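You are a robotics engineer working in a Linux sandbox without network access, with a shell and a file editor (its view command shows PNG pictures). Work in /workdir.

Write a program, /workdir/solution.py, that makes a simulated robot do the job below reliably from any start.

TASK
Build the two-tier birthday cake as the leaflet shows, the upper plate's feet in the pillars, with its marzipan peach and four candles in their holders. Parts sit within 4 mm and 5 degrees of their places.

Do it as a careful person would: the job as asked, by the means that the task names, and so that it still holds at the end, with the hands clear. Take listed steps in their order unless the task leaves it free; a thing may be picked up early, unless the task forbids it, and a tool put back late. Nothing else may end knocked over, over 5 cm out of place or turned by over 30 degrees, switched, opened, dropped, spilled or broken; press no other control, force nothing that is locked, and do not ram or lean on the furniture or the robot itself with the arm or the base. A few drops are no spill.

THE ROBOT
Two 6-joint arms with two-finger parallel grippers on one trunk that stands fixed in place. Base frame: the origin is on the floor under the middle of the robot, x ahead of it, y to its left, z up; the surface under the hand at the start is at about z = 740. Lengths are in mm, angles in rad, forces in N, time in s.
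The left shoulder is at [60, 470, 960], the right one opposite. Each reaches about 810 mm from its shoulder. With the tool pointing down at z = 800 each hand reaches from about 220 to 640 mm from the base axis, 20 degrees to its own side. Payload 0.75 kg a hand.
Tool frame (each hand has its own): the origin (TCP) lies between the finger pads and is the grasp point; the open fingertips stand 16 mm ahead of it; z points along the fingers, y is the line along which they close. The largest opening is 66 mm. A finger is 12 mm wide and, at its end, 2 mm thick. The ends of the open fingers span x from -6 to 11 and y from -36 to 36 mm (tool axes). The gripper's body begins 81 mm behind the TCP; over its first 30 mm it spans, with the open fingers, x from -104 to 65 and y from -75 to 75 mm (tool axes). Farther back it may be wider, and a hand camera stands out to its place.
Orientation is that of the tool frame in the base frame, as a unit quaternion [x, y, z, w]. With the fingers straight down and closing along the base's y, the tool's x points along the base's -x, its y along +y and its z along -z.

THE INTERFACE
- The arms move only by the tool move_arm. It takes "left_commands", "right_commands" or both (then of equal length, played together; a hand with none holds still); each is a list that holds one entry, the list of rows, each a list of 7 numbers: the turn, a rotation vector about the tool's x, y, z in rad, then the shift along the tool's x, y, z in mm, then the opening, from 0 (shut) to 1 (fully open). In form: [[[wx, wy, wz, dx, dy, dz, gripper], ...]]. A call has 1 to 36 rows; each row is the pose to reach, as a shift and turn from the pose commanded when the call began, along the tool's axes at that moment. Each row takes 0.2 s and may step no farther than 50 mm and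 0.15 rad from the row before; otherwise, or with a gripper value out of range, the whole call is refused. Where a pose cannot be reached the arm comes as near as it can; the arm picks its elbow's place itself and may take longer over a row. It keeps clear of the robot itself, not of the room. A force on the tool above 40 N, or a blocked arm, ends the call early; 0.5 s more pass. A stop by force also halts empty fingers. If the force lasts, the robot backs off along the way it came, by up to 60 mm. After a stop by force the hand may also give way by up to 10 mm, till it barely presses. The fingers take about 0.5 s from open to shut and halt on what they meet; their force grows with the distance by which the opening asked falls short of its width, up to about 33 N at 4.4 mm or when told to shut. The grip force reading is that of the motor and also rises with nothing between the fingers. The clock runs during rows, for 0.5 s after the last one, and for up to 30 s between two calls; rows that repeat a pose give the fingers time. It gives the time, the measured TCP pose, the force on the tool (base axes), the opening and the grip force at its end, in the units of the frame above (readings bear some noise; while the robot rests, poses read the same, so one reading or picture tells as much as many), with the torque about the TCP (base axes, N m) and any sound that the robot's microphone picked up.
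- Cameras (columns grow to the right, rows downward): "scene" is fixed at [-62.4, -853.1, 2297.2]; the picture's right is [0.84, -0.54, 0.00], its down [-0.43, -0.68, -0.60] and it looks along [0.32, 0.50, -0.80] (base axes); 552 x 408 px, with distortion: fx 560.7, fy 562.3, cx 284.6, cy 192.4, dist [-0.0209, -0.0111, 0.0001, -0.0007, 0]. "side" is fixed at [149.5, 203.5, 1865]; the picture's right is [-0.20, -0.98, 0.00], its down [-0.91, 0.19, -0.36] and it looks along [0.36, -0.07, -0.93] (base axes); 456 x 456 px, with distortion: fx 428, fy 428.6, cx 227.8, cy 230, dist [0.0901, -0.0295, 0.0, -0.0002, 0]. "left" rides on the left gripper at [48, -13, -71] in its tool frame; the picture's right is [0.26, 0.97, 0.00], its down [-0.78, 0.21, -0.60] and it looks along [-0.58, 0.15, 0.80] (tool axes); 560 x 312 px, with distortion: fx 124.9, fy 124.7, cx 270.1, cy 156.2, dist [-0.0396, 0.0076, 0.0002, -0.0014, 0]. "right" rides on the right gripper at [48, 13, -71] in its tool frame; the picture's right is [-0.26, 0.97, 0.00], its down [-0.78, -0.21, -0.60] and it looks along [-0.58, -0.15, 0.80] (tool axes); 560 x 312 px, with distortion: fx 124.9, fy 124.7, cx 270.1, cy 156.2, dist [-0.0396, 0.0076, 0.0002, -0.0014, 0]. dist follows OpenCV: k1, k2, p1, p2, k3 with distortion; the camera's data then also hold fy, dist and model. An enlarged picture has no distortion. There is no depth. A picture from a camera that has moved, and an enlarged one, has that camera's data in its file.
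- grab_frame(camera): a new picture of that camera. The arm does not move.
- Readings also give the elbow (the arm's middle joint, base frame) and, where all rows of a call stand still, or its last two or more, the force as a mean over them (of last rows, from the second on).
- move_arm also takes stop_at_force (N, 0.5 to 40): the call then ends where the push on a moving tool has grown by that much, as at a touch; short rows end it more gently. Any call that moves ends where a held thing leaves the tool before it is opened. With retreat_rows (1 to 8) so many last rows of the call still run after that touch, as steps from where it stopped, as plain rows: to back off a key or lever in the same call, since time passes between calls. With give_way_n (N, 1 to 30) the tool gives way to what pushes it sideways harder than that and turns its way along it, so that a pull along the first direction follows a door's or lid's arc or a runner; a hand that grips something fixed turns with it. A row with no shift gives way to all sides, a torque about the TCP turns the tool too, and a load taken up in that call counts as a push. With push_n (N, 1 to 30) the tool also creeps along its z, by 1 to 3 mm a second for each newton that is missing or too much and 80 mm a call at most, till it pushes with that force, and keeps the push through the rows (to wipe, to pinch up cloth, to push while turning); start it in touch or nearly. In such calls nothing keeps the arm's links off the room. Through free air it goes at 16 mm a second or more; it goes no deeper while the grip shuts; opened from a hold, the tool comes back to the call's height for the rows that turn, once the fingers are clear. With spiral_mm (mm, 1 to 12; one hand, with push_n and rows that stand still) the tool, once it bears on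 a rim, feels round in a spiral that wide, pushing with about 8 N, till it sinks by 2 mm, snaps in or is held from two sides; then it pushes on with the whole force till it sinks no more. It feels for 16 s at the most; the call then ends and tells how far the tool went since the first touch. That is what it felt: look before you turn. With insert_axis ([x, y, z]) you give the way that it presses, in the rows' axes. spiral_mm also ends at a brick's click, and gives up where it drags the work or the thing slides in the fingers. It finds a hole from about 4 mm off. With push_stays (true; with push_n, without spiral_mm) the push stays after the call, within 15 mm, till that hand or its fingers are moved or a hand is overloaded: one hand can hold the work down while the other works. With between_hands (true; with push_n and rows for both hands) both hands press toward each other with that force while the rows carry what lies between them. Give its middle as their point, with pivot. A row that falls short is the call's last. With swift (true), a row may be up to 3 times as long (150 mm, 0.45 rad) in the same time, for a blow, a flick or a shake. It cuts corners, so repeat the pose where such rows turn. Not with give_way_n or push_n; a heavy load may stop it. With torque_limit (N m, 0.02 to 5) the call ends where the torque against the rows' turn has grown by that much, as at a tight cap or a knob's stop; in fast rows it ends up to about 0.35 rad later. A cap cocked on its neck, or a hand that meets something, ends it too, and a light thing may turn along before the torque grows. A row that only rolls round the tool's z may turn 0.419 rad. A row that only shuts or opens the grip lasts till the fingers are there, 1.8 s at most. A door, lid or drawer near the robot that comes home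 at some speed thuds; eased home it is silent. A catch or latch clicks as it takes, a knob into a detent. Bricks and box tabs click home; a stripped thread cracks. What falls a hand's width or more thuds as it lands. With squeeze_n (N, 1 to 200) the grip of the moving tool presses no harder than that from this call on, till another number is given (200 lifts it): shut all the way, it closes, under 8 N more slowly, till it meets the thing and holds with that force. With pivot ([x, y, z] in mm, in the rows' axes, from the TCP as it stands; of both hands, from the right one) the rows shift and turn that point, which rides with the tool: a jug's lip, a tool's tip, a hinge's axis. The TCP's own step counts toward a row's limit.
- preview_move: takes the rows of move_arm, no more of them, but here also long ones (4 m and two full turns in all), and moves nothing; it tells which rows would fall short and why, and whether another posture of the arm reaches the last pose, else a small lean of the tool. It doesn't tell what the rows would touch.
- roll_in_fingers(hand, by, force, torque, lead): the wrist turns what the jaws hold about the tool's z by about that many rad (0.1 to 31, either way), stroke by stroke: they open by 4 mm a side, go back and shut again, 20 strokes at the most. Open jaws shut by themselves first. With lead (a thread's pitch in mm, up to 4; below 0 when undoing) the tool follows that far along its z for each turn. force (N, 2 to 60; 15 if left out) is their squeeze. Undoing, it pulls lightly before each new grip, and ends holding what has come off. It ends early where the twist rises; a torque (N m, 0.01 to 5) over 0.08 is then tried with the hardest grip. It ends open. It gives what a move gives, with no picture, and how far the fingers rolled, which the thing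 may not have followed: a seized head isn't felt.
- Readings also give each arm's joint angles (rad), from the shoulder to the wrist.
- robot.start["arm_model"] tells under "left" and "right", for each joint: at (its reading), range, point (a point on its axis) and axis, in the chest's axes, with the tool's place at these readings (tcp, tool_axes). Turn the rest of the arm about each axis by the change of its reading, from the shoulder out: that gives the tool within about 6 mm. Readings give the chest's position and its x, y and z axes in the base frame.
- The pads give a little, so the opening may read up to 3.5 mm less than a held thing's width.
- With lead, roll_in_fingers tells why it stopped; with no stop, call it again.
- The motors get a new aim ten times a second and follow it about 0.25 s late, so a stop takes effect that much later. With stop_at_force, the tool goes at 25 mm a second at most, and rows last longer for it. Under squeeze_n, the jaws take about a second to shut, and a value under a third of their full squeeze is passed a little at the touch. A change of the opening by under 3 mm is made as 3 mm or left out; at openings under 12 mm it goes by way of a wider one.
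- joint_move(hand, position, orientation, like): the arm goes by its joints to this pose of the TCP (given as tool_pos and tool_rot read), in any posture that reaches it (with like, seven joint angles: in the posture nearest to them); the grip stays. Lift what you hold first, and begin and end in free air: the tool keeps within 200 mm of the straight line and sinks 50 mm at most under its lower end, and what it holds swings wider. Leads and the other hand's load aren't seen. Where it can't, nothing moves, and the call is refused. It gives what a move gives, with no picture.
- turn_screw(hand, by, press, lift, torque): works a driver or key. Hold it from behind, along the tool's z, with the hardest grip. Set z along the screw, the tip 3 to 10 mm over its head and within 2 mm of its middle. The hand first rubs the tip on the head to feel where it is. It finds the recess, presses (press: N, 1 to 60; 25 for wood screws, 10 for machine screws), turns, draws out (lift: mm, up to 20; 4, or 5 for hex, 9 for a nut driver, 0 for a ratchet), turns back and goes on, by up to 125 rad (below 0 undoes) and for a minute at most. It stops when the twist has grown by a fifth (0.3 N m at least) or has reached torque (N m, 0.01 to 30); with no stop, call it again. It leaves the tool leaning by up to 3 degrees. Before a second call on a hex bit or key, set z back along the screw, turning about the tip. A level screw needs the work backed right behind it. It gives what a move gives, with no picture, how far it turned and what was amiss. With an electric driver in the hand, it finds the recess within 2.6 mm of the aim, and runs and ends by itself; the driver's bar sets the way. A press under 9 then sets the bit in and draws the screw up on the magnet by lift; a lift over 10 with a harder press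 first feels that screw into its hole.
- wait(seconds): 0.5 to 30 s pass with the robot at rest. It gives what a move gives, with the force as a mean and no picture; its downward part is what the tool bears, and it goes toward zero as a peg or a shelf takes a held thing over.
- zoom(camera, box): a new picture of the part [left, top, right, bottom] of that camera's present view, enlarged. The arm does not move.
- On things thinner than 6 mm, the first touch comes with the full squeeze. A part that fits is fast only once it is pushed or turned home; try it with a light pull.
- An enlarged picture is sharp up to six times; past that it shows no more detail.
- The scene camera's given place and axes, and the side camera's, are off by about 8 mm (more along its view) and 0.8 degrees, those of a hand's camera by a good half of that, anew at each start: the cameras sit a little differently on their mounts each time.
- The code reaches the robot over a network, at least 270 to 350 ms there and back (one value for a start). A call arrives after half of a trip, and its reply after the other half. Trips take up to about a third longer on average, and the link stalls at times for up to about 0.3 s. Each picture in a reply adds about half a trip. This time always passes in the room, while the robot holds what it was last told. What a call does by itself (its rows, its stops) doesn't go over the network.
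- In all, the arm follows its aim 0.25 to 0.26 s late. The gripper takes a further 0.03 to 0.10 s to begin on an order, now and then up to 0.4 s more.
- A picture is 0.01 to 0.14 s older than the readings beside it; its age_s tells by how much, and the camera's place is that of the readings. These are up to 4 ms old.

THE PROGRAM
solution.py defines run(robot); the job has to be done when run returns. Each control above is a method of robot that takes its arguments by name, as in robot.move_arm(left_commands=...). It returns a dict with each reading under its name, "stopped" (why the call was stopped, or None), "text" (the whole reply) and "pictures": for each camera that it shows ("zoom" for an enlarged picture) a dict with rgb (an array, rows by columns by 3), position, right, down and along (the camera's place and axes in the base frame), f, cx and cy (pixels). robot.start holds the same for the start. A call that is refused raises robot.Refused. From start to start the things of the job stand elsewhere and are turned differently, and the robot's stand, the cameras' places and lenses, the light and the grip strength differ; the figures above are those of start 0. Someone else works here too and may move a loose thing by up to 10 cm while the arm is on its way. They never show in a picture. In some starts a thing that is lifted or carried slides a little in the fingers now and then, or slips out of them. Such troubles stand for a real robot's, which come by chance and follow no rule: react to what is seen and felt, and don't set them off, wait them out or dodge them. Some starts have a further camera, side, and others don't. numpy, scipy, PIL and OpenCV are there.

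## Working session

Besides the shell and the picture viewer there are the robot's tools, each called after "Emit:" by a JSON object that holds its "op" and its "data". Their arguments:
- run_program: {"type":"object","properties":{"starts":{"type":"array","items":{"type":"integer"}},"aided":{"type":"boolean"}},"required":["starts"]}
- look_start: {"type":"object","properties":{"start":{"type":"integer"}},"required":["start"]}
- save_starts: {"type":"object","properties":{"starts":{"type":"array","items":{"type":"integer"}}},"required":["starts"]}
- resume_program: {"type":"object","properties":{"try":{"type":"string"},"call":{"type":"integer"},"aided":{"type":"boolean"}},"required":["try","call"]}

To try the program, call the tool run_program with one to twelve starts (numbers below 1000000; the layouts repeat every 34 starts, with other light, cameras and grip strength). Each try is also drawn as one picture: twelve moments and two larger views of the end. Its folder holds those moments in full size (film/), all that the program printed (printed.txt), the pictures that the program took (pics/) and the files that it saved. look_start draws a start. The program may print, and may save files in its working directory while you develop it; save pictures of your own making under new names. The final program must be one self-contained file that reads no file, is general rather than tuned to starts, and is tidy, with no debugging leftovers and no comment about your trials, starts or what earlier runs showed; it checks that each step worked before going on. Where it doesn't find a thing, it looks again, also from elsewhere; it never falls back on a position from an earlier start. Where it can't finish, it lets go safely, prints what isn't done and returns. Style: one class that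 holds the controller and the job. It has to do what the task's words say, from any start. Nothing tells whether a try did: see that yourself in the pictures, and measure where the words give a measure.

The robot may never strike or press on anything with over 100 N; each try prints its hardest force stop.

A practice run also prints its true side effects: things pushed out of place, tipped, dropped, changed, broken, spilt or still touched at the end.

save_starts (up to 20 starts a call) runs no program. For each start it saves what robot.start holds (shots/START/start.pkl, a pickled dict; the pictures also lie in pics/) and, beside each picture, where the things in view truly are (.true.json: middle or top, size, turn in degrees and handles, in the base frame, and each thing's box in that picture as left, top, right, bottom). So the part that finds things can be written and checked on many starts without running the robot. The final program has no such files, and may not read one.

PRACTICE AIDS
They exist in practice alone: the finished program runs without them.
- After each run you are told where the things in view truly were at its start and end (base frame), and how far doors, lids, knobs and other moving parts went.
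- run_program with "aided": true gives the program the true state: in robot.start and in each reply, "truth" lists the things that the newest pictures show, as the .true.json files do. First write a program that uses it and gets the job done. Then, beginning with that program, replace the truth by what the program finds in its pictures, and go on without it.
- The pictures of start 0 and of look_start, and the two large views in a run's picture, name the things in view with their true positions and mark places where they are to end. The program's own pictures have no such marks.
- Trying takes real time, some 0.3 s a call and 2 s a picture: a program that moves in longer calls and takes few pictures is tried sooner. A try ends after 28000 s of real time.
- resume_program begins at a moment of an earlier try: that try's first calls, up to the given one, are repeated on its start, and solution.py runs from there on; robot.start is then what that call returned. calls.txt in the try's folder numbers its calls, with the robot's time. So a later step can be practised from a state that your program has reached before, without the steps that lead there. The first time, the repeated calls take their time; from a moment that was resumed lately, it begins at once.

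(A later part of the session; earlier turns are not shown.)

```bash
cd /workdir; cat src/10_geometry.py src/20_vision.py
```

```text
"""Builds the two-tier birthday cake of the leaflet.

Lengths are in mm and angles in rad. Poses are 4 x 4 matrices in the base frame.
"""
import itertools
from types import SimpleNamespace as Record

import cv2
import numpy as np
from scipy import ndimage
from scipy.optimize import least_squares
from scipy.spatial.transform import Rotation

UP = np.array([0.0, 0.0, 1.0])
TABLE = 740.0

# The arms. The third of the seven joint readings is a dummy.
JOINTS = [0, 1, 3, 4, 5, 6]
UPPER_ARM, FOREARM, HAND, ELBOW_BEND = 305.85, 300.0, 199.7, 0.196
FRICTION = np.array([0.004, 0.018, 0.009, 0.005, 0.005, 0.005])
# Expected size of an arm's errors: joint offsets, sag, shift and tilt of its foot, camera mount.
ARM_SPREAD = np.r_[0.01, 0.01, 0.01, 0.04, 0.05, 0.07, 0.01, 0.01, [8.0] * 3, 0.004, 0.004, [7.0] * 3, [0.007] * 3]
CAMERA_SPREAD = np.r_[[15.0] * 3, [0.02] * 3]


def ring(radius, count, first=0.0, height=0.0):
    """Points spaced evenly on a level circle."""
    angle = first + 2 * np.pi * np.arange(count) / count
    return np.c_[radius * np.cos(angle), radius * np.sin(angle), np.full(count, height)]


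# Things that are known by the holes in their top; the origin of each is the middle of that top.
HOLES = {
    "large cake": Record(points=ring(60, 4, np.pi / 4), radius=7.7, top=822.0, size=75),
    "small cake": Record(points=np.vstack([ring(31, 4), np.zeros(3)]), radius=3.9, top=833.0, size=45),
}


# ---------------------------------------------------------------- geometry

def norm(v):
    return np.linalg.norm(v, axis=-1)


def unit(v):
    v = np.asarray(v, float)
    return v / np.maximum(norm(v), 1e-12)[..., None]


def turn(axis, angle):
    """Rotation matrices about the x, y or z axis (0, 1, 2)."""
    i, j = (axis + 1) % 3, (axis + 2) % 3
    matrix = np.zeros(np.shape(angle) + (3, 3))
    matrix[..., axis, axis] = 1
    matrix[..., i, i] = matrix[..., j, j] = np.cos(angle)
    matrix[..., j, i] = np.sin(angle)
    matrix[..., i, j] = -np.sin(angle)
    return matrix


def spin(vector):
    return cv2.Rodrigues(np.asarray(vector, float))[0]


def spin_of(matrix):
    return Rotation.from_matrix(matrix).as_rotvec()


def swing(a, b):
    """The smallest rotation that takes direction a to direction b."""
    axis = np.cross(a, b)
    return spin(unit(axis if norm(axis) > 1e-9 else across(a)[0]) * angle_between(a, b))


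def angle_between(a, b):
    return np.arctan2(norm(np.cross(a, b)), np.sum(np.multiply(a, b), axis=-1))


def across(axis):
    """Two unit vectors that are square to the axis and to each other."""
    first = unit(np.cross(UP if abs(axis[2]) < 0.95 else [0.0, 1.0, 0.0], axis))
    return np.array([first, np.cross(axis, first)])


def pose(rotation, position):
    matrix = np.zeros(np.broadcast_shapes(np.shape(rotation)[:-2], np.shape(position)[:-1]) + (4, 4))
    matrix[..., :3, :3], matrix[..., :3, 3], matrix[..., 3, 3] = rotation, position, 1
    return matrix


def shifted(frame, shift):
    return pose(frame[..., :3, :3], frame[..., :3, 3] + shift)


def nudged(frame, change):
    """The frame shifted by change[:3] and turned about its origin by change[3:]."""
    return pose(spin(change[3:]) @ frame[:3, :3], frame[:3, 3] + change[:3])


def outward(frame, points):
    """Points of a frame in the frame around it."""
    points = np.asarray(points, float)
    if points.ndim == 1:
        return frame[..., :3, :3] @ points + frame[..., :3, 3]
    return points @ np.swapaxes(frame[..., :3, :3], -1, -2) + frame[..., None, :3, 3]


def inward(frame, points):
    """Points of the surrounding frame in the given one."""
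    return (np.asarray(points, float) - frame[:3, 3]) @ frame[:3, :3]


def difference(goal, frame):
    """Shift and turn that lead from the frame to the goal."""
    return np.r_[goal[:3, 3] - frame[:3, 3], spin_of(goal[:3, :3] @ frame[:3, :3].T)]


def attitude(heading, slope, roll=0.0):
    """Tool axes for fingers that point along the heading and down by the slope."""
    return turn(2, heading) @ turn(1, np.pi / 2 + slope) @ turn(2, roll)


def bearing(vector):
    return np.arctan2(vector[..., 1], vector[..., 0])


def grid(*values):
    """Every combination of the values, as one flat array for each."""
    return [axis.ravel() for axis in np.meshgrid(*values, indexing="ij")]


# ---------------------------------------------------------------- arm kinematics

def links(arm, q):
    """Elbow, wrist and tool pose of the ideal arm."""
    waist = turn(2, arm.side * q[..., 0])
    elbow = arm.shoulder + UPPER_ARM * (waist @ turn(1, q[..., 1] + ELBOW_BEND))[..., 2]
    forearm = waist @ turn(1, q[..., 1] + q[..., 2])
    wrist = elbow + FOREARM * forearm[..., 2]
    axes = forearm @ turn(2, arm.side * q[..., 3]) @ turn(1, q[..., 4]) @ turn(2, arm.side * q[..., 5])
    return elbow, wrist, pose(axes, wrist + HAND * axes[..., 2])


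def joint_error(arm, q, errors):
    """How far the links stand from their motors: fixed offsets and sag under their own weight."""
    elbow, wrist, tool = links(arm, q)
    near = norm((elbow - arm.shoulder)[..., :2])
    far = norm(((wrist + tool[..., :3, 3]) / 2 - arm.shoulder)[..., :2])
    error = np.zeros_like(q) + errors[:6]
    error[..., 1] += errors[6] * ((far + 0.6 * near) / 600 - 1)
    error[..., 2] += errors[7] * ((far - near) / 350 - 1)
    return error


def footing(arm, errors):
    tilt = spin([errors[11], errors[12], 0])
    return pose(tilt, arm.shoulder - tilt @ arm.shoulder + errors[8:11])


def tool_pose(arm, q, errors=None):
    """Where the tool truly is at the motor angles q."""
    errors = arm.errors if errors is None else errors
    return footing(arm, errors) @ links(arm, q + joint_error(arm, q, errors))[2]


def posture(arm, tool):
    """Motor angles that truly bring the tool to the pose; not a number where it is out of reach."""
    tool = np.linalg.inv(footing(arm, arm.errors)) @ tool
    wrist = tool[..., :3, 3] - HAND * tool[..., :3, 2] - arm.shoulder
    fold = (norm(wrist) ** 2 - UPPER_ARM ** 2 - FOREARM ** 2) / (2 * UPPER_ARM * FOREARM)
    fold = np.where(np.abs(fold) < 1, np.arccos(np.clip(fold, -1, 1)), np.nan)
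    lean = (np.arctan2(norm(wrist[..., :2]), wrist[..., 2])
            - np.arctan2(FOREARM * np.sin(fold), UPPER_ARM + FOREARM * np.cos(fold)))
    rest = np.swapaxes(turn(2, bearing(wrist)) @ turn(1, lean + fold), -1, -2) @ tool[..., :3, :3]
    q = np.stack([arm.side * bearing(wrist), lean - ELBOW_BEND, fold + ELBOW_BEND,
                  arm.side * np.arctan2(rest[..., 1, 2], rest[..., 0, 2]),
                  np.arccos(np.clip(rest[..., 2, 2], -1, 1)),
                  arm.side * np.arctan2(rest[..., 2, 1], -rest[..., 2, 0])], axis=-1)
    return q - joint_error(arm, q, arm.errors)


def ease(arm, q):
    """How far a posture is from the joints' ends, a straight elbow and a straight wrist; below 0 is too near."""
    room = np.minimum(q - arm.lowest, arm.highest - q).min(axis=-1) - 0.07
    room = np.minimum(room, np.minimum(q[..., 2] - 0.45, q[..., 4] - 0.2))
    return np.nan_to_num(room, nan=-1.0)


# ---------------------------------------------------------------- pictures

def stated_pose(picture):
    axes = np.array([picture["right"], picture["down"], picture["along"]]).T
    return pose(Rotation.from_matrix(axes).as_matrix(), picture["position"])


def as_view(camera, picture, frame):
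    return Record(camera=camera, pose=frame, rgb=picture["rgb"].astype(np.float32),
                  focal=np.array([picture["f"], picture.get("fy", picture["f"])]),
                  centre=np.array([picture["cx"], picture["cy"]]), bend=picture.get("dist", (0, 0))[:2])


def project(view, points, frame=None):
    """Pixels of points; frame stands in for the view's own pose."""
    local = inward(view.pose if frame is None else frame, points)
    flat = local[..., :2] / np.maximum(local[..., 2:], 1.0)
    square = np.minimum(np.sum(flat ** 2, axis=-1, keepdims=True), 8.0)
    return flat * (1 + view.bend[0] * square + view.bend[1] * square ** 2) * view.focal + view.centre


def rays(view, pixels):
    """Directions in which the pixels look."""
    flat = bent = (np.asarray(pixels, float) - view.centre) / view.focal
    for _ in range(6 if view.bend[0] else 0):
        square = np.sum(flat ** 2, axis=-1, keepdims=True)
        flat = bent / (1 + view.bend[0] * square + view.bend[1] * square ** 2)
    return unit(np.concatenate([flat, np.ones_like(flat[..., :1])], axis=-1)) @ view.pose[:3, :3].T


def on_plane(view, pixels, origin, normal=UP):
    """Where the pixels' rays meet a plane."""
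    eye, along = view.pose[:3, 3], rays(view, pixels)
    return eye + along * (np.dot(origin - eye, normal) / (along @ normal))[..., None]


def scale_at(view, point):
    """Pixels per mm at a point."""
    return view.focal[0] / max(inward(view.pose, point)[2], 10.0)


def in_picture(view, pixels, margin=0):
    size = np.array(view.rgb.shape[1::-1])
    return np.all((pixels >= margin) & (pixels <= size - 1 - margin), axis=-1)


def sample(image, pixels):
    return ndimage.map_coordinates(image, [pixels[..., 1], pixels[..., 0]], order=1, mode="nearest")


def fit_circle(points):
    """Centre, radius and misfit of the circle through most of the points."""
    keep = np.ones(len(points), bool)
    for _ in range(3):
        terms = np.linalg.lstsq(np.c_[2 * points[keep], np.ones(keep.sum())],
                                np.sum(points[keep] ** 2, axis=1), rcond=None)[0]
        distance = norm(points - terms[:2])
        miss = np.abs(distance - np.median(distance))
        keep = miss <= 3 * np.median(miss) + 1e-6
    return terms[:2], np.median(distance), np.percentile(miss, 75)


def find_holes(view, plane, radius):
    """Pixels of the middles of dark round holes of that radius in a plane of icing or wood."""
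    smooth = cv2.GaussianBlur(view.rgb, (0, 0), 0.7)
    light = smooth.sum(axis=2) + 1
    width = int(np.clip(4 * radius * scale_at(view, plane[:3, 3]), 9, 151)) | 1
    dark = light < 0.6 * cv2.morphologyEx(light, cv2.MORPH_CLOSE, np.ones((width, width), np.uint8))
    _, _, stats, middles = cv2.connectedComponentsWithStats(dark.astype(np.uint8))
    small = (stats[:, 4] >= 5) & (stats[:, 2:4].max(axis=1) < width)
    spokes, steps = ring(1.0, 36), radius * np.linspace(1.7, 0.3, 57)
    found = []
    for pixel in middles[small]:
        middle = inward(plane, on_plane(view, pixel, plane[:3, 3], plane[:3, 2]))
        around = project(view, outward(plane, middle + 1.55 * radius * spokes))
        if not in_picture(view, around).all():
            continue
        red, green, blue = smooth[tuple(np.round(around).astype(int).T[::-1])].T
        if np.mean((red > 1.1 * green) & (green > 1.1 * blue) & (red > 60)) < 0.85:
            continue
        for _ in range(2):
            level = sample(light, project(view, outward(plane, middle + steps[None, :, None] * spokes[:, None])))
            level /= level[:, :10].mean(axis=1, keepdims=True)
            edge = middle + steps[np.argmax(level < 0.86, axis=1), None] * spokes
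            middle[:2], size, misfit = fit_circle(edge[:, :2])
        if 0.72 < size / radius < 1.28 and misfit < 0.1 * radius:
            found.append(project(view, outward(plane, middle)))
    return np.reshape(found, (-1, 2))


def match_pattern(seen, pattern, least, tolerance):
    """Ways to lay a flat pattern on points in a plane: (pose, pattern indices, point indices), the fullest only."""
    matches = []
    for a, b in itertools.combinations(range(len(seen)), 2):
        for i, j in itertools.permutations(range(len(pattern)), 2):
            span, model = seen[b] - seen[a], pattern[j] - pattern[i]
            if abs(norm(span) - norm(model)) > tolerance:
                continue
            axes = turn(2, bearing(span) - bearing(model))
            frame = pose(axes, (seen[a] + seen[b] - axes @ (pattern[i] + pattern[j])) / 2)
            gaps = norm(outward(frame, pattern)[:, None] - seen)
            hit = np.flatnonzero(gaps.min(axis=1) < tolerance)
            if len(hit) >= least:
                matches.append((frame, hit, gaps.argmin(axis=1)[hit]))
    most = max((len(match[1]) for match in matches), default=0)
    return [match for match in matches if len(match[1]) == most]


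def sight(view, name, guess, least=4, slack=0.06):
    """The holes of a thing in a view, matched in the way that is nearest to its guessed pose; or None."""
    model = HOLES[name]
    pixels = find_holes(view, guess, model.radius)
    seen = inward(guess, on_plane(view, pixels, guess[:3, 3], guess[:3, 2]))
    nearest = np.argsort(norm(seen))[:12]
    matches = match_pattern(seen[nearest], model.points, least, slack * model.size)
    if not matches:
        return None
    frame, index, order = min(matches, key=lambda match: norm(outward(match[0], model.points) - model.points).sum())
    return Record(view=view, name=name, index=index, pixels=pixels[nearest][order], pose=guess @ frame)
```

```bash
cd /workdir; cat src/40_motion.py dev.py off.py build.py mont.py truth.py; cat summ.txt | head -80
```

```text
class CakeBuilder:
    """Controls the robot and builds the cake."""

    def __init__(self, robot):
        self.robot = robot
        self.reading = robot.start
        self.random = np.random.default_rng(0)
        self.lenses = {name: as_view(name, picture, stated_pose(picture))
                       for name, picture in robot.start["pictures"].items()}
        self.arms = {name: self.new_arm(name, side) for name, side in (("left", -1), ("right", 1))}
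        self.fixed = {name: np.zeros(6) for name in self.lenses if name not in self.arms}
        self.places = {}
        self.sightings = []
        for arm in self.arms.values():
            arm.command = self.joints(arm)

    def new_arm(self, name, side):
        model = self.robot.start["arm_model"][name]
        lowest, highest = np.array(model["range"])[JOINTS].T
        return Record(name=name, side=side, lowest=lowest, highest=highest,
                      shoulder=np.add(model["point"][1], np.round(self.reading["chest position"])),
                      mount=np.linalg.inv(self.read_pose(name)) @ self.lenses[name].pose,
                      errors=np.zeros(len(ARM_SPREAD)), bias=np.zeros(6), friction=FRICTION.copy(),
                      command=None, opening=66.0, load=None)

    # ------------------------------------------------------------ readings

    def read_pose(self, name):
        return pose(Rotation.from_quat(self.reading[name + "_tool_rot"]).as_matrix(), self.reading[name + "_tool_pos"])

    def joints(self, arm, picture=None):
        """Motor angles, from the coarse joint readings together with the read poses of tool and camera."""
        q = np.array(self.reading[arm.name + "_joint angles"])[JOINTS]
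        frames = links(arm, q + np.vstack([np.zeros(6), 1e-4 * np.eye(6)]))[2]
        weight = np.r_[[4.0] * 3, [900.0] * 3]
        slope = np.array([difference(frame, frames[0]) * weight / 1e-4 for frame in frames[1:]]).T
        poses = [self.read_pose(arm.name)]
        if picture is not None:
            poses.append(stated_pose(picture) @ np.linalg.inv(arm.mount))
        miss = sum(difference(frame, frames[0]) for frame in poses) * weight
        return q + np.linalg.solve(len(poses) * slope.T @ slope + np.eye(6) / 0.0006 ** 2, slope.T @ miss)

    def tool(self, arm):
        return tool_pose(arm, self.joints(arm))

    def gap(self, arm):
        return self.reading[arm.name + "_finger_gap"]

    def other(self, arm):
        return self.arms["left" if arm.name == "right" else "right"]

    # ------------------------------------------------------------ motion

    def play(self, arm, commands, **options):
        """Sends motor angles as rows of move_arm. Tells why the call was stopped, if it was."""
        frames, steps = [links(arm, arm.command)[2]], [arm.command]
        waiting = list(commands)[::-1]
        while waiting:
            frame = links(arm, waiting[-1])[2]
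            change = difference(frame, frames[-1])
            if norm(change[:3]) > 45 or norm(change[3:]) > 0.145 or np.abs(waiting[-1] - steps[-1]).max() > 0.2:
                waiting.append((waiting[-1] + steps[-1]) / 2)
            else:
                frames.append(frame)
                steps.append(waiting.pop())
        for first in range(0, len(frames) - 1, 20):
            local = np.linalg.inv(frames[first]) @ np.array(frames[first + 1:first + 21])
            rows = np.c_[spin_of(local[:, :3, :3]), local[:, :3, 3], np.full(len(local), arm.opening / 66)]
            self.reading = self.robot.move_arm(**{arm.name + "_commands": [rows.tolist()]}, **options)
            arm.command = steps[first + len(local)]
            if self.reading["stopped"]:
                return self.reading["stopped"]
        return None

    def drive(self, arm, path, learn=True):
        """Follows motor angles, leading each joint by its friction, and comes to rest without strain."""
        path = np.vstack([self.joints(arm), path])
        ways = np.clip(np.diff(path, axis=0) / 0.0006, -1, 1)
        commands = list(path[1:] + arm.bias + ways * arm.friction)
        stopped = self.play(arm, commands + [commands[-1]] * 2 + [path[-1] + arm.bias])
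        if learn and not stopped:
            miss = np.clip(path[-1] - self.joints(arm), -0.03, 0.03)
            arm.bias += 0.5 * miss
            arm.friction = np.clip(arm.friction + 0.3 * miss * ways[-1], 0.3 * FRICTION, 2 * FRICTION)
        return stopped

    def settle(self, arm, goal, tolerance=0.5, tries=8):
        """Repeats a short move until the tool rests at the goal."""
        for _ in range(tries):
            miss = difference(goal, self.tool(arm))
            if norm(miss[:3]) < tolerance and norm(miss[3:]) < 0.02 * tolerance:
                break
            self.drive(arm, [posture(arm, goal)])

    # ------------------------------------------------------------ cameras

    def camera_pose(self, camera, q=None, errors=None):
        if camera in self.fixed:
            return nudged(self.lenses[camera].pose, self.fixed[camera] if errors is None else errors)
        arm = self.arms[camera]
        errors = arm.errors if errors is None else errors
        return tool_pose(arm, self.joints(arm) if q is None else q, errors) @ nudged(arm.mount, errors[13:])

    def look(self, camera, points=None, margin=0.0):
        """A new view, enlarged to the points and a margin round them; None where they are out of sight."""
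        lens = self.lenses[camera]
        if points is None:
            picture = self.robot.grab_frame(camera=camera)["pictures"][camera]
        else:
            frame, points = self.camera_pose(camera), np.atleast_2d(points)
            middle = points.mean(axis=0)
            if inward(frame, middle)[2] < 20 or not in_picture(lens, project(lens, middle, frame)):
                return None
            reach = margin * np.vstack([frame[:3, :3].T, -frame[:3, :3].T])
            pixels = project(lens, (points[:, None] + reach).reshape(-1, 3), frame)
            size = np.array(lens.rgb.shape[1::-1])
            span = size * np.clip((np.ptp(pixels, axis=0) / size).max(), 1 / 6, 0.9)
            corner = np.clip((pixels.min(axis=0) + pixels.max(axis=0) - span) / 2, 0, size - span)
            picture = self.robot.zoom(camera=camera, box=np.r_[corner, corner + span].tolist())["pictures"]["zoom"]
        q = self.joints(self.arms[camera], picture) if camera in self.arms else None
        view = as_view(camera, picture, self.camera_pose(camera, q))
        view.joints = q
        return view

    def adjust(self):
        """Fits the errors of arms and cameras, and the places of the things, to all sightings of holes."""
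        cameras = list(self.lenses)
        names = sorted({seen.name for seen in self.sightings})
        spreads = [ARM_SPREAD if camera in self.arms else CAMERA_SPREAD for camera in cameras]
        spreads += [np.array([100.0, 100.0, 0.3, 1.0])] * len(names)
        cuts = np.cumsum([len(spread) for spread in spreads])[:-1]
        spread = np.concatenate(spreads)
        groups = [[seen for seen in self.sightings if seen.view.camera == camera] for camera in cameras]

        def unpack(x):
            values = np.split(x * spread, cuts)
            return values, {name: nudged(self.places[name], np.r_[value[:3], 0, 0, value[3]])
                            for name, value in zip(names, values[len(cameras):])}

        def misfit(x):
            values, places = unpack(x)
            points = {name: outward(places[name], HOLES[name].points) for name in names}
            misses = [x]
            for camera, errors, group in zip(cameras, values, groups):
                if camera in self.fixed:
                    frames = [self.camera_pose(camera, errors=errors)] * len(group)
                else:
                    frames = self.camera_pose(camera, np.reshape([seen.view.joints for seen in group], (-1, 6)), errors)
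                for seen, frame in zip(group, frames):
                    miss = (project(seen.view, points[seen.name][seen.index], frame) - seen.pixels).ravel()
                    miss /= 0.3 + 0.15 * scale_at(seen.view, seen.pose[:3, 3])
                    misses.append(miss / (1 + np.mean(miss ** 2) / 4) ** 0.25)
            return np.concatenate(misses)

        for name in names:
            self.places[name][2, 3] = HOLES[name].top
        first = [self.arms[camera].errors if camera in self.arms else self.fixed[camera] for camera in cameras]
        result = least_squares(misfit, np.concatenate(first + [np.zeros(4 * len(names))]) / spread,
                               method="lm", ftol=1e-5)
        values, places = unpack(result.x)
        self.places.update(places)
        for camera, errors in zip(cameras, values):
            if camera in self.arms:
                self.arms[camera].errors = errors
            else:
                self.fixed[camera] = errors
        return np.sqrt(np.mean(result.fun[len(spread):] ** 2))

import sys,pickle,time,traceback,copy
from cake import *
import cake
np.set_printoptions(precision=2,suppress=True,linewidth=200)
R=np.radians
class Dev(CakeBuilder):
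    def __init__(s,robot):
        s.views=[];s.tag='';s.log=[]
        super().__init__(robot)
        s.L,s.R=s.arms['left'],s.arms['right']
    def look(s,*a,**k):
        v=super().look(*a,**k)
        if v is not None:
            w=copy.copy(v);w.rgb=v.rgb.astype(np.uint8);w.tag=s.tag;w.tools={n:s.tool(a) for n,a in s.arms.items()};w.gaps={n:s.gap(a) for n,a in s.arms.items()};s.views.append(w)
        return v
    def goq(s,arm,q):
        q0=s.joints(arm);n=int(np.abs(q-q0).max()/.12)+1
        st=s.drive(arm,np.linspace(q0,q,n+1)[1:])
        if st: print('STOP',st,s.reading['text'])
    def go(s,arm,T):
        q=posture(arm,T)
        if ease(arm,q)<-.1: print('unreachable',T[:3,3],q);return False
        s.goq(arm,q);return True
    def line(s,arm,T,step=8,learn=True):
        T0=s.tool(arm);d=difference(T,T0);n=int(max(norm(d[:3])/step,norm(d[3:])/.1))+1
        st=s.drive(arm,[posture(arm,nudged(T0,d*k/n)) for k in range(1,n+1)],learn)
        if st: print('STOP',st,s.reading['text'])
    def grip(s,arm,w,**k):
        arm.opening=w;st=s.play(arm,[arm.command]*3,**k);print('grip',w,s.gap(arm),s.reading[arm.name+'_grip_force'],st)
    def true(s,name,near=None):
        r=s.robot.grab_frame(camera='scene')['truth']+s.robot.grab_frame(camera='side')['truth']
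        L=[t for t in r if t['name']==name]
        if near is None: return L
        return min(L,key=lambda t:norm(np.array(t['centre'])-near)) if L else None
    def see(s,cam,name,margin=25,slack=.06):
        v=s.look(cam,outward(s.places[name],HOLES[name].points),margin)
        o=v and sight(v,name,s.places[name],slack=slack)
        if o: s.sightings.append(o)
        return o
    def quickcal(s,tr):
        for t in tr:
            if t['name'] in HOLES: s.places[t['name']]=pose(turn(2,R(t['yaw'])),[*t['centre'][:2],HOLES[t['name']].top])
        s.park={a.name:pose(attitude(0,R(70)),[330,-a.side*430,1030]) for a in s.arms.values()}
        for a in s.arms.values(): s.go(a,s.park[a.name])
        s.tag='cal'
        for c in s.fixed:
            for n in s.places: print(c,n,bool(s.see(c,n,50,.1)))
        C=s.places['large cake'][:3,3]
        for a in s.arms.values():
            N=600;r=s.random
            A=attitude(bearing(C-a.shoulder)+r.uniform(-1,1,N),r.uniform(.4,1.5,N),r.uniform(-2,2,N))
            T=pose(A,C-A[...,2]*r.uniform(110,260,(N,1))+A[...,0]*10);Q=posture(a,T)
            ok=(ease(a,Q)>.05)&(T[:,2,3]>920)&(T[:,0,3]<C[0]);Q=Q[ok];ch=[s.joints(a)]
            for k in range(12): ch.append(Q[np.argmax(np.min(norm((Q[:,None]-np.array(ch))*[3,3,2,1,1,.5]),axis=1))])
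            ch=ch[1:];n=0
            while ch:
                q=ch.pop(int(np.argmin(np.abs(np.array(ch)-s.joints(a)).max(1))));s.goq(a,q)
                o=s.see(a.name,'large cake',45 if n<2 else 22,.25 if n<3 else .08);n+=bool(o)
                if o and n<=3: s.adjust()
                o2=a.name=='left' and n>3 and s.see(a.name,'small cake',20,.1)
                print(a.name,bool(o),bool(o2),end='; ')
            s.go(a,s.park[a.name])
        t=time.process_time();print('\nfit',s.adjust(),time.process_time()-t)
        for a in s.arms.values(): print(a.errors/ARM_SPREAD,a.bias*1000,a.friction*1000)
        print(s.fixed,{k:(v[:3,3],np.degrees(bearing(v[:3,0]))) for k,v in s.places.items()})
    def save(s):
        d={k:v for k,v in s.__dict__.items() if k not in('robot',)}
        for o in d['sightings']: o.view.rgb=o.view.rgb.astype(np.uint8)
        pickle.dump(d,open('state.pkl','wb'))
from dev import *
from mont import mont
import glob
def load(run):
    d=pickle.load(open(glob.glob(f'/workdir/runs/{run}/state.pkl')[0],'rb'))
    s=Dev.__new__(Dev);s.__dict__.update(d)
    for v in s.views: v.rgb=v.rgb.astype(np.float32)
    return s
def planeview(v,O,U,V,ur,vr,k,step,gamma=1):
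    a,b=np.meshgrid(np.arange(*ur,1/k),np.arange(*vr,1/k))
    uv=project(v,O+a[...,None]*U+b[...,None]*V).astype(np.float32)
    im=cv2.remap((255*(v.rgb[:,:,::-1]/255)**gamma).astype(np.uint8),uv[...,0],uv[...,1],cv2.INTER_CUBIC)
    for x in range(int(np.ceil(ur[0]/step))*step,ur[1],step): c=int(round((x-ur[0])*k));im[::5,c]=(0,255,255);cv2.putText(im,str(x),(c,im.shape[0]-3),0,.35,(0,255,255))
    for y in range(int(np.ceil(vr[0]/step))*step,vr[1],step): r=int(round((y-vr[0])*k));im[r,::5]=(0,255,255);cv2.putText(im,str(y),(0,r),0,.35,(0,255,255))
    return im
import glob,sys
t=''.join(open(f).read() for f in sorted(glob.glob('/workdir/src/*.py')))
open('/workdir/cake.py','w').write(t)
compile(t,'cake.py','exec')
import sys,cv2,numpy as np
def mont(ims,cols,out='v.png',h=None,labels=None):
    ims=[cv2.imread(i) if isinstance(i,str) else i for i in ims]
    if h: ims=[cv2.resize(i,(int(i.shape[1]*h/i.shape[0]),h),interpolation=cv2.INTER_AREA if h<i.shape[0] else cv2.INTER_CUBIC) for i in ims]
    H=max(i.shape[0] for i in ims);W=max(i.shape[1] for i in ims)
    rows=(len(ims)+cols-1)//cols
    M=np.zeros((rows*H,cols*W,3),np.uint8)
    for k,i in enumerate(ims):
        M[k//cols*H:k//cols*H+i.shape[0],k%cols*W:k%cols*W+i.shape[1]]=i
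        if labels: cv2.putText(M,labels[k],(k%cols*W+3,k//cols*H+14),0,0.5,(0,255,255),1)
    cv2.imwrite(out,M)
if __name__=='__main__':
    fs=sys.argv[3:]
    mont(fs,int(sys.argv[1]),h=int(sys.argv[2]) or None,labels=[f.split('/')[-1][:-4] for f in fs])
import json,glob,numpy as np
def truth(s):
    th={}
    for f in glob.glob(f'/workdir/shots/{s%34}/pics/*.true.json'):
        for t in json.load(open(f))['things']: th[(t['name'],tuple(t['centre']))]=t
    return list(th.values())
== 0 True [ -62.4 -853.1 2297.2] 560.7 (408, 552, 3) [ 149.5  203.5 1865. ] 124.9 (312, 560, 3) [314.8, 162.9, 1092.7] [340.5, -95.3, 981.8] [0.2, -0.2, 960.1] [60.0, 470.0, 0.0]
    birthday candle [6.0, 6.0, 60.0] 523,-86,776 y-85 t0
    cake pillar [21.0, 21.0, 114.0] 474,350,803 y-91 t0 | 473,300,803 y-91 t0 | 524,349,803 y-91 t0 | 523,299,803 y-91 t0
    candle block [230.0, 90.0, 26.0] 506,-175,753 y-85 t0
    candle holder [15.0, 15.0, 31.0] 516,-359,748 y93 t90 | 598,-310,748 y-40 t90 | 440,-15,748 y86 t90 | 658,-225,748 y80 t90
    large cake [230.0, 230.0, 82.0] 579,80,781 y-90 t0
    marzipan peach [26.0, 26.0, 42.0] 377,-230,749 y159 t71
    pillar block [100.0, 100.0, 40.0] 499,324,760 y-91 t0
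    small cake [146.0, 146.0, 57.0] 703,450,804 y-64 t0
== 1 True [ 665.4 -537.7 1599. ] 397.7 (408, 552, 3) [ 220.4  311.5 1811.5] 124.9 (312, 560, 3) [339.9, 98.4, 981.7] [373.4, -188.2, 1026.2] [0.1, -0.1, 959.9] [60.0, 470.0, 0.0]
    birthday candle [6.0, 6.0, 60.0] 509,-163,776 y-90 t0 | 509,-208,776 y-90 t0 | 509,-253,776 y-90 t0 | 509,-298,776 y-90 t0
    cake pillar [21.0, 21.0, 114.0] 415,265,803 y-91 t0 | 415,215,803 y-91 t0 | 465,264,803 y-91 t0 | 465,214,803 y-91 t0
    candle holder [15.0, 15.0, 31.0] 556,-305,748 y139 t90 | 396,-166,748 y23 t90 | 536,-131,748 y68 t90 | 550,-177,748 y1 t90
    large cake [230.0, 230.0, 82.0] 529,30,781 y-90 t0
    marzipan peach [26.0, 26.0, 42.0] 418,-196,755 y-115 t111
    pillar block [100.0, 100.0, 40.0] 440,239,760 y-91 t0
    small cake [146.0, 146.0, 57.0] 473,388,804 y-83 t0
== 2 True [   95.6 -1519.   1758.4] 560.7 (408, 552, 3) [ 7.0080e+02 -2.0000e-01  1.8898e+03] 124.9 (312, 560, 3) [336.6, 108.9, 982.1] [372.6, -189.8, 983.0] [0.0, -0.1, 960.1] [60.0, 470.0, 0.0]
    birthday candle [6.0, 6.0, 60.0] 383,-165,776 y-77 t0 | 394,-209,776 y-77 t0 | 404,-253,776 y-77 t0 | 414,-297,776 y-77 t0
    cake pillar [21.0, 21.0, 114.0] 388,261,803 y-101 t0 | 378,212,803 y-101 t0 | 437,252,803 y-101 t0 | 427,203,803 y-101 t0
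    candle block [230.0, 90.0, 26.0] 379,-256,753 y-77 t0
    candle holder [15.0, 15.0, 31.0] 346,-391,748 y-38 t90 | 584,-203,748 y17 t90 | 559,-368,748 y78 t90 | 515,-431,748 y157 t90
    marzipan peach [26.0, 26.0, 42.0] 482,-502,749 y24 t71
    pillar block [100.0, 100.0, 40.0] 407,232,760 y-101 t0
    small cake [146.0, 146.0, 57.0] 485,409,804 y-117 t0
== 3 True [ -430.3 -1107.7  1857.6] 560.7 (408, 552, 3) [ 195.4  142.8 1824.5] 124.9 (312, 560, 3) [320.8, 150.8, 1049.2] [358.3, -216.1, 1044.7] [-0.2, -0.0, 959.9] [60.0, 470.0, 0.0]
    birthday candle [6.0, 6.0, 60.0] 509,-207,776 y-90 t0 | 509,-252,776 y-90 t0 | 509,-297,776 y-90 t0
    cake pillar [21.0, 21.0, 114.0] 460,267,803 y-96 t0 | 455,218,803 y-96 t0 | 510,262,803 y-96 t0 | 504,212,803 y-96 t0
    candle block [230.0, 90.0, 26.0] 484,-250,753 y-90 t0
    candle holder [15.0, 15.0, 31.0] 546,-238,747 y81 t90 | 605,-262,748 y-36 t90 | 393,-233,748 y175 t90 | 418,-156,747 y-169 t90
    large cake [230.0, 230.0, 82.0] 529,30,781 y-90 t0
    marzipan peach [26.0, 26.0, 42.0] 417,-236,749 y-163 t71
    pillar block [100.0, 100.0, 40.0] 482,240,760 y-96 t0
    small cake [146.0, 146.0, 57.0] 665,276,804 y-70 t0
== 4 True [-158.6 -863.7 1670.6] 560.7 (408, 552, 3) [ 707.2   29.4 1832.5] 124.9 (312, 560, 3) [323.5, 145.1, 1038.8] [388.4, -155.4, 982.6] [0.0, 0.0, 960.0] [60.0, 470.0, 0.0]
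    birthday candle [6.0, 6.0, 60.0] 456,-90,776 y-75 t0 | 468,-134,776 y-75 t0 | 480,-177,776 y-75 t0 | 491,-221,776 y-75 t0
    cake pillar [21.0, 21.0, 114.0] 430,341,803 y-124 t0 | 402,299,803 y-124 t0 | 471,313,803 y-124 t0 | 443,271,803 y-124 t0
    candle block [230.0, 90.0, 26.0] 455,-181,753 y-75 t0
    candle holder [15.0, 15.0, 31.0] 533,-289,748 y-74 t90 | 424,-282,748 y-177 t90 | 569,-339,748 y-137 t90 | 398,-329,748 y-15 t90
    large cake [230.0, 230.0, 82.0] 529,80,781 y-90 t0
    marzipan peach [26.0, 26.0, 42.0] 536,-387,749 y-35 t71
    small cake [146.0, 146.0, 57.0] 662,294,804 y-87 t0
== 5 True [   5.5 -673.  1931.8] 560.7 (408, 552, 3) [ 461.4   86.  1927.6] 124.9 (312, 560, 3) [296.4, 193.9, 1099.3] [342.4, -89.9, 1038.3] [0.2, -0.2, 960.1] [60.0, 470.0, 0.0]
    birthday candle [6.0, 6.0, 60.0] 526,-7,776 y-69 t0 | 542,-49,776 y-69 t0 | 557,-91,776 y-69 t0 | 573,-133,776 y-69 t0
    cake pillar [21.0, 21.0, 114.0] 505,402,803 y-105 t0 | 492,353,803 y-105 t0 | 554,389,803 y-105 t0 | 541,341,803 y-105 t0
    candle block [230.0, 90.0, 26.0] 533,-97,753 y-69 t0
    candle holder [15.0, 15.0, 31.0] 421,-250,748 y-75 t90 | 372,204,748 y39 t90 | 367,-118,748 y66 t90 | 442,15,755 y-134 t180
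    large cake [230.0, 230.0, 82.0] 529,180,781 y-90 t0
    marzipan peach [26.0, 26.0, 42.0] 367,152,749 y12 t71
    small cake [146.0, 146.0, 57.0] 491,524,804 y-92 t0
== 6 True [ 715.2 -786.  1470.4] 428.9 (408, 552, 3) [  83.5 -697.3 1470.5] 124.9 (312, 560, 3) [340.3, 97.0, 982.0] [330.3, -128.4, 1047.2] [-0.1, 0.0, 959.9] [60.0, 470.0, 0.0]
    birthday candle [6.0, 6.0, 60.0] 590,-139,776 y-94 t0 | 587,-184,776 y-94 t0 | 584,-229,776 y-94 t0 | 582,-274,776 y-94 t0
    cake pillar [21.0, 21.0, 114.0] 462,284,803 y-111 t0 | 444,237,803 y-111 t0 | 509,266,803 y-111 t0 | 491,220,803 y-111 t0
    candle holder [15.0, 15.0, 31.0] 490,-173,747 y15 t90 | 542,-416,748 y127 t90 | 638,-321,748 y166 t90 | 435,-336,748 y173 t90
    large cake [230.0, 230.0, 82.0] 579,30,781 y-90 t0
    marzipan peach [26.0, 26.0, 42.0] 497,-58,754 y-67 t94
    pillar block [100.0, 100.0, 40.0] 476,252,760 y-111 t0
    small cake [146.0, 146.0, 57.0] 705,378,804 y-67 t0
== 7 True [ 109.  -729.8 1408.9] 502.4 (408, 552, 3) [ 267.  -130.1 1871.3] 124.9 (312, 560, 3) [314.2, 163.7, 1046.2] [310.7, -171.2, 1101.3] [0.0, 0.1, 960.2] [60.0, 470.0, 0.0]
    birthday candle [6.0, 6.0, 60.0] 625,-156,776 y-106 t0 | 612,-199,776 y-106 t0 | 599,-242,776 y-106 t0 | 587,-286,776 y-106 t0
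    cake pillar [21.0, 21.0, 114.0] 520,250,803 y-88 t0 | 521,200,803 y-88 t0 | 570,252,803 y-88 t0 | 571,202,803 y-88 t0
    candle holder [15.0, 15.0, 31.0] 434,-16,748 y12 t90 | 404,-103,748 y-66 t90 | 559,-119,763 y-50 t5 | 575,-428,748 y132 t90
    large cake [230.0, 230.0, 82.0] 579,30,781 y-90 t0
    marzipan peach [26.0, 26.0, 42.0] 468,-389,749 y12 t71
    pillar block [100.0, 100.0, 40.0] 546,226,760 y-88 t0
    small cake [146.0, 146.0, 57.0] 629,400,804 y-128 t0
== 8 True [ -118.1 -1187.5  1874.7] 560.7 (408, 552, 3) [ 194.5  204.7 1906.9] 124.9 (312, 560, 3) [308.1, 174.3, 1092.4] [284.4, -55.5, 1047.0] [-0.0, 0.1, 959.9] [60.0, 470.0, 0.0]
    birthday candle [6.0, 6.0, 60.0] 509,-63,776 y-90 t0 | 509,-108,776 y-90 t0 | 509,-153,776 y-90 t0 | 509,-198,776 y-90 t0
    cake pillar [21.0, 21.0, 114.0] 529,338,803 y-89 t0 | 530,288,803 y-89 t0 | 579,339,803 y-89 t0 | 580,289,803 y-89 t0
    candle block [230.0, 90.0, 26.0] 484,-150,753 y-90 t0
    candle holder [15.0, 15.0, 31.0] 410,-55,748 y70 t90 | 350,81,748 y48 t90 | 374,-29,748 y-55 t90 | 384,-136,748 y5 t90
    large cake [230.0, 230.0, 82.0] 529,130,781 y-90 t0
    marzipan peach [26.0, 26.0, 42.0] 591,-168,749 y159 t71
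    small cake [146.0, 146.0, 57.0] 467,525,804 y-63 t0
== 9 True [ -462.8 -1065.5  1854.6] 560.7 (408, 552, 3) [ 745.3  -62.4 1836.3] 124.9 (312, 560, 3) [262.2, 124.9, 1080.1] [337.8, -105.7, 982.6] [-0.1, 0.1, 960.0] [60.0, 470.0, 0.0]
    birthday candle [6.0, 6.0, 60.0] 530,-140,776 y-99 t0 | 523,-184,776 y-99 t0 | 517,-229,776 y-99 t0 | 510,-273,776 y-99 t0
    cake pillar [21.0, 21.0, 114.0] 444,308,803 y-69 t0 | 462,262,803 y-69 t0 | 490,326,803 y-69 t0 | 508,279,803 y-69 t0
    candle block [230.0, 90.0, 26.0] 492,-222,753 y-99 t0
    candle holder [15.0, 15.0, 31.0] 528,-306,763 y36 t5 | 588,-136,748 y-54 t90 | 389,2,748 y-117 t90 | 537,-57,748 y-5 t90
    large cake [230.0, 230.0, 82.0] 529,80,781 y-90 t0
```

```bash
cd /workdir; python3 mont.py 2 500 start0/pics/000_scene.png start0/pics/000_side.png start0/pics/000_left.png start0/pics/000_right.png; ls runs; cat solution.py; ls runs/006_start13 runs/006_start13/pics | head -80
```

```text
003_start6
004_start6
005_start13
005_start20
005_start6
006_start13
006_start20
007_start20
008_start20
import sys,os; sys.path.insert(0,'/workdir')
from dev import *
def run(robot):
    s=Dev(robot);a=s.L;log=[]
    def rec(tag): log.append((tag,a.command.copy(),np.array(s.reading['left_joint angles'])[JOINTS],s.joints(a),s.read_pose('left')))
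    T=pose(attitude(R(-20),R(55)),[540,130,1000]);s.go(a,T);q0=a.command.copy()
    d=np.array([.0015,.004,.002,.003,.002,.003]);d/=norm(difference(links(a,q0+d)[2],links(a,q0)[2])[:3])
    for st,n in ((.4,1),(1,1),(2,1),(.15,10),(.4,8),(1,3)):
        q=q0.copy();s.play(a,[q-FRICTION*3]*2+[q]*3)
        for k in range(3): q=q+d*1.;s.play(a,[q])
        for k in range(14): s.play(a,[q+d*st*(i+1) for i in range(n)]);q=a.command.copy();rec('ramp %.2f x%d'%(st,n))
    q=q0
    for st in (.1,.4,1):
        for k in range(12): s.play(a,[q-FRICTION*4]*2+[q-d*st*i for i in (5,4,3,2,1,0)]);rec('ease %.1f'%st)
    for st in (.1,.4):
        for k in range(12): s.play(a,[q-FRICTION*4]*2+[q-d*st*6]);s.play(a,[q-d*st*i for i in (5,4,3,2,1,0)]);rec('ease2 %.1f'%st)
    for tag in dict.fromkeys(l[0] for l in log):
        L=[l for l in log if l[0]==tag][2:]
        P=np.array([difference(l[4],links(a,l[1])[2]) for l in L])
        print(tag,'e',(np.mean([l[1]-l[3] for l in L],0)*1000).round(1),(np.std([l[1]-l[3] for l in L],0)*1000).round(1),'pos',P[:,:3].std(0))
    pickle.dump(log,open('log.pkl','wb'))
runs/006_start13:
calls.txt
film
film.png
pics
printed.txt
solution.py
state.pkl

runs/006_start13/pics:
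000_left.json
000_left.png
000_right.json
000_right.png
000_scene.json
000_scene.png
000_side.json
000_side.png
004_zoom.json
004_zoom.png
005_zoom.json
005_zoom.png
006_zoom.json
006_zoom.png
007_zoom.json
007_zoom.png
011_zoom.json
011_zoom.png
014_zoom.json
014_zoom.png
016_zoom.json
016_zoom.png
019_zoom.json
019_zoom.png
025_zoom.json
025_zoom.png
029_zoom.json
029_zoom.png
030_zoom.json
030_zoom.png
033_zoom.json
033_zoom.png
034_zoom.json
034_zoom.png
036_zoom.json
036_zoom.png
037_zoom.json
037_zoom.png
041_zoom.json
041_zoom.png
044_zoom.json
044_zoom.png
050_zoom.json
050_zoom.png
056_zoom.json
056_zoom.png
057_zoom.json
057_zoom.png
064_zoom.json
064_zoom.png
067_zoom.json
067_zoom.png
071_zoom.json
071_zoom.png
075_zoom.json
075_zoom.png
077_zoom.json
077_zoom.png
080_zoom.json
080_zoom.png
082_zoom.json
082_zoom.png
085_zoom.json
085_zoom.png
089_zoom.json
089_zoom.png
091_zoom.json
091_zoom.png
094_zoom.json
094_zoom.png
```

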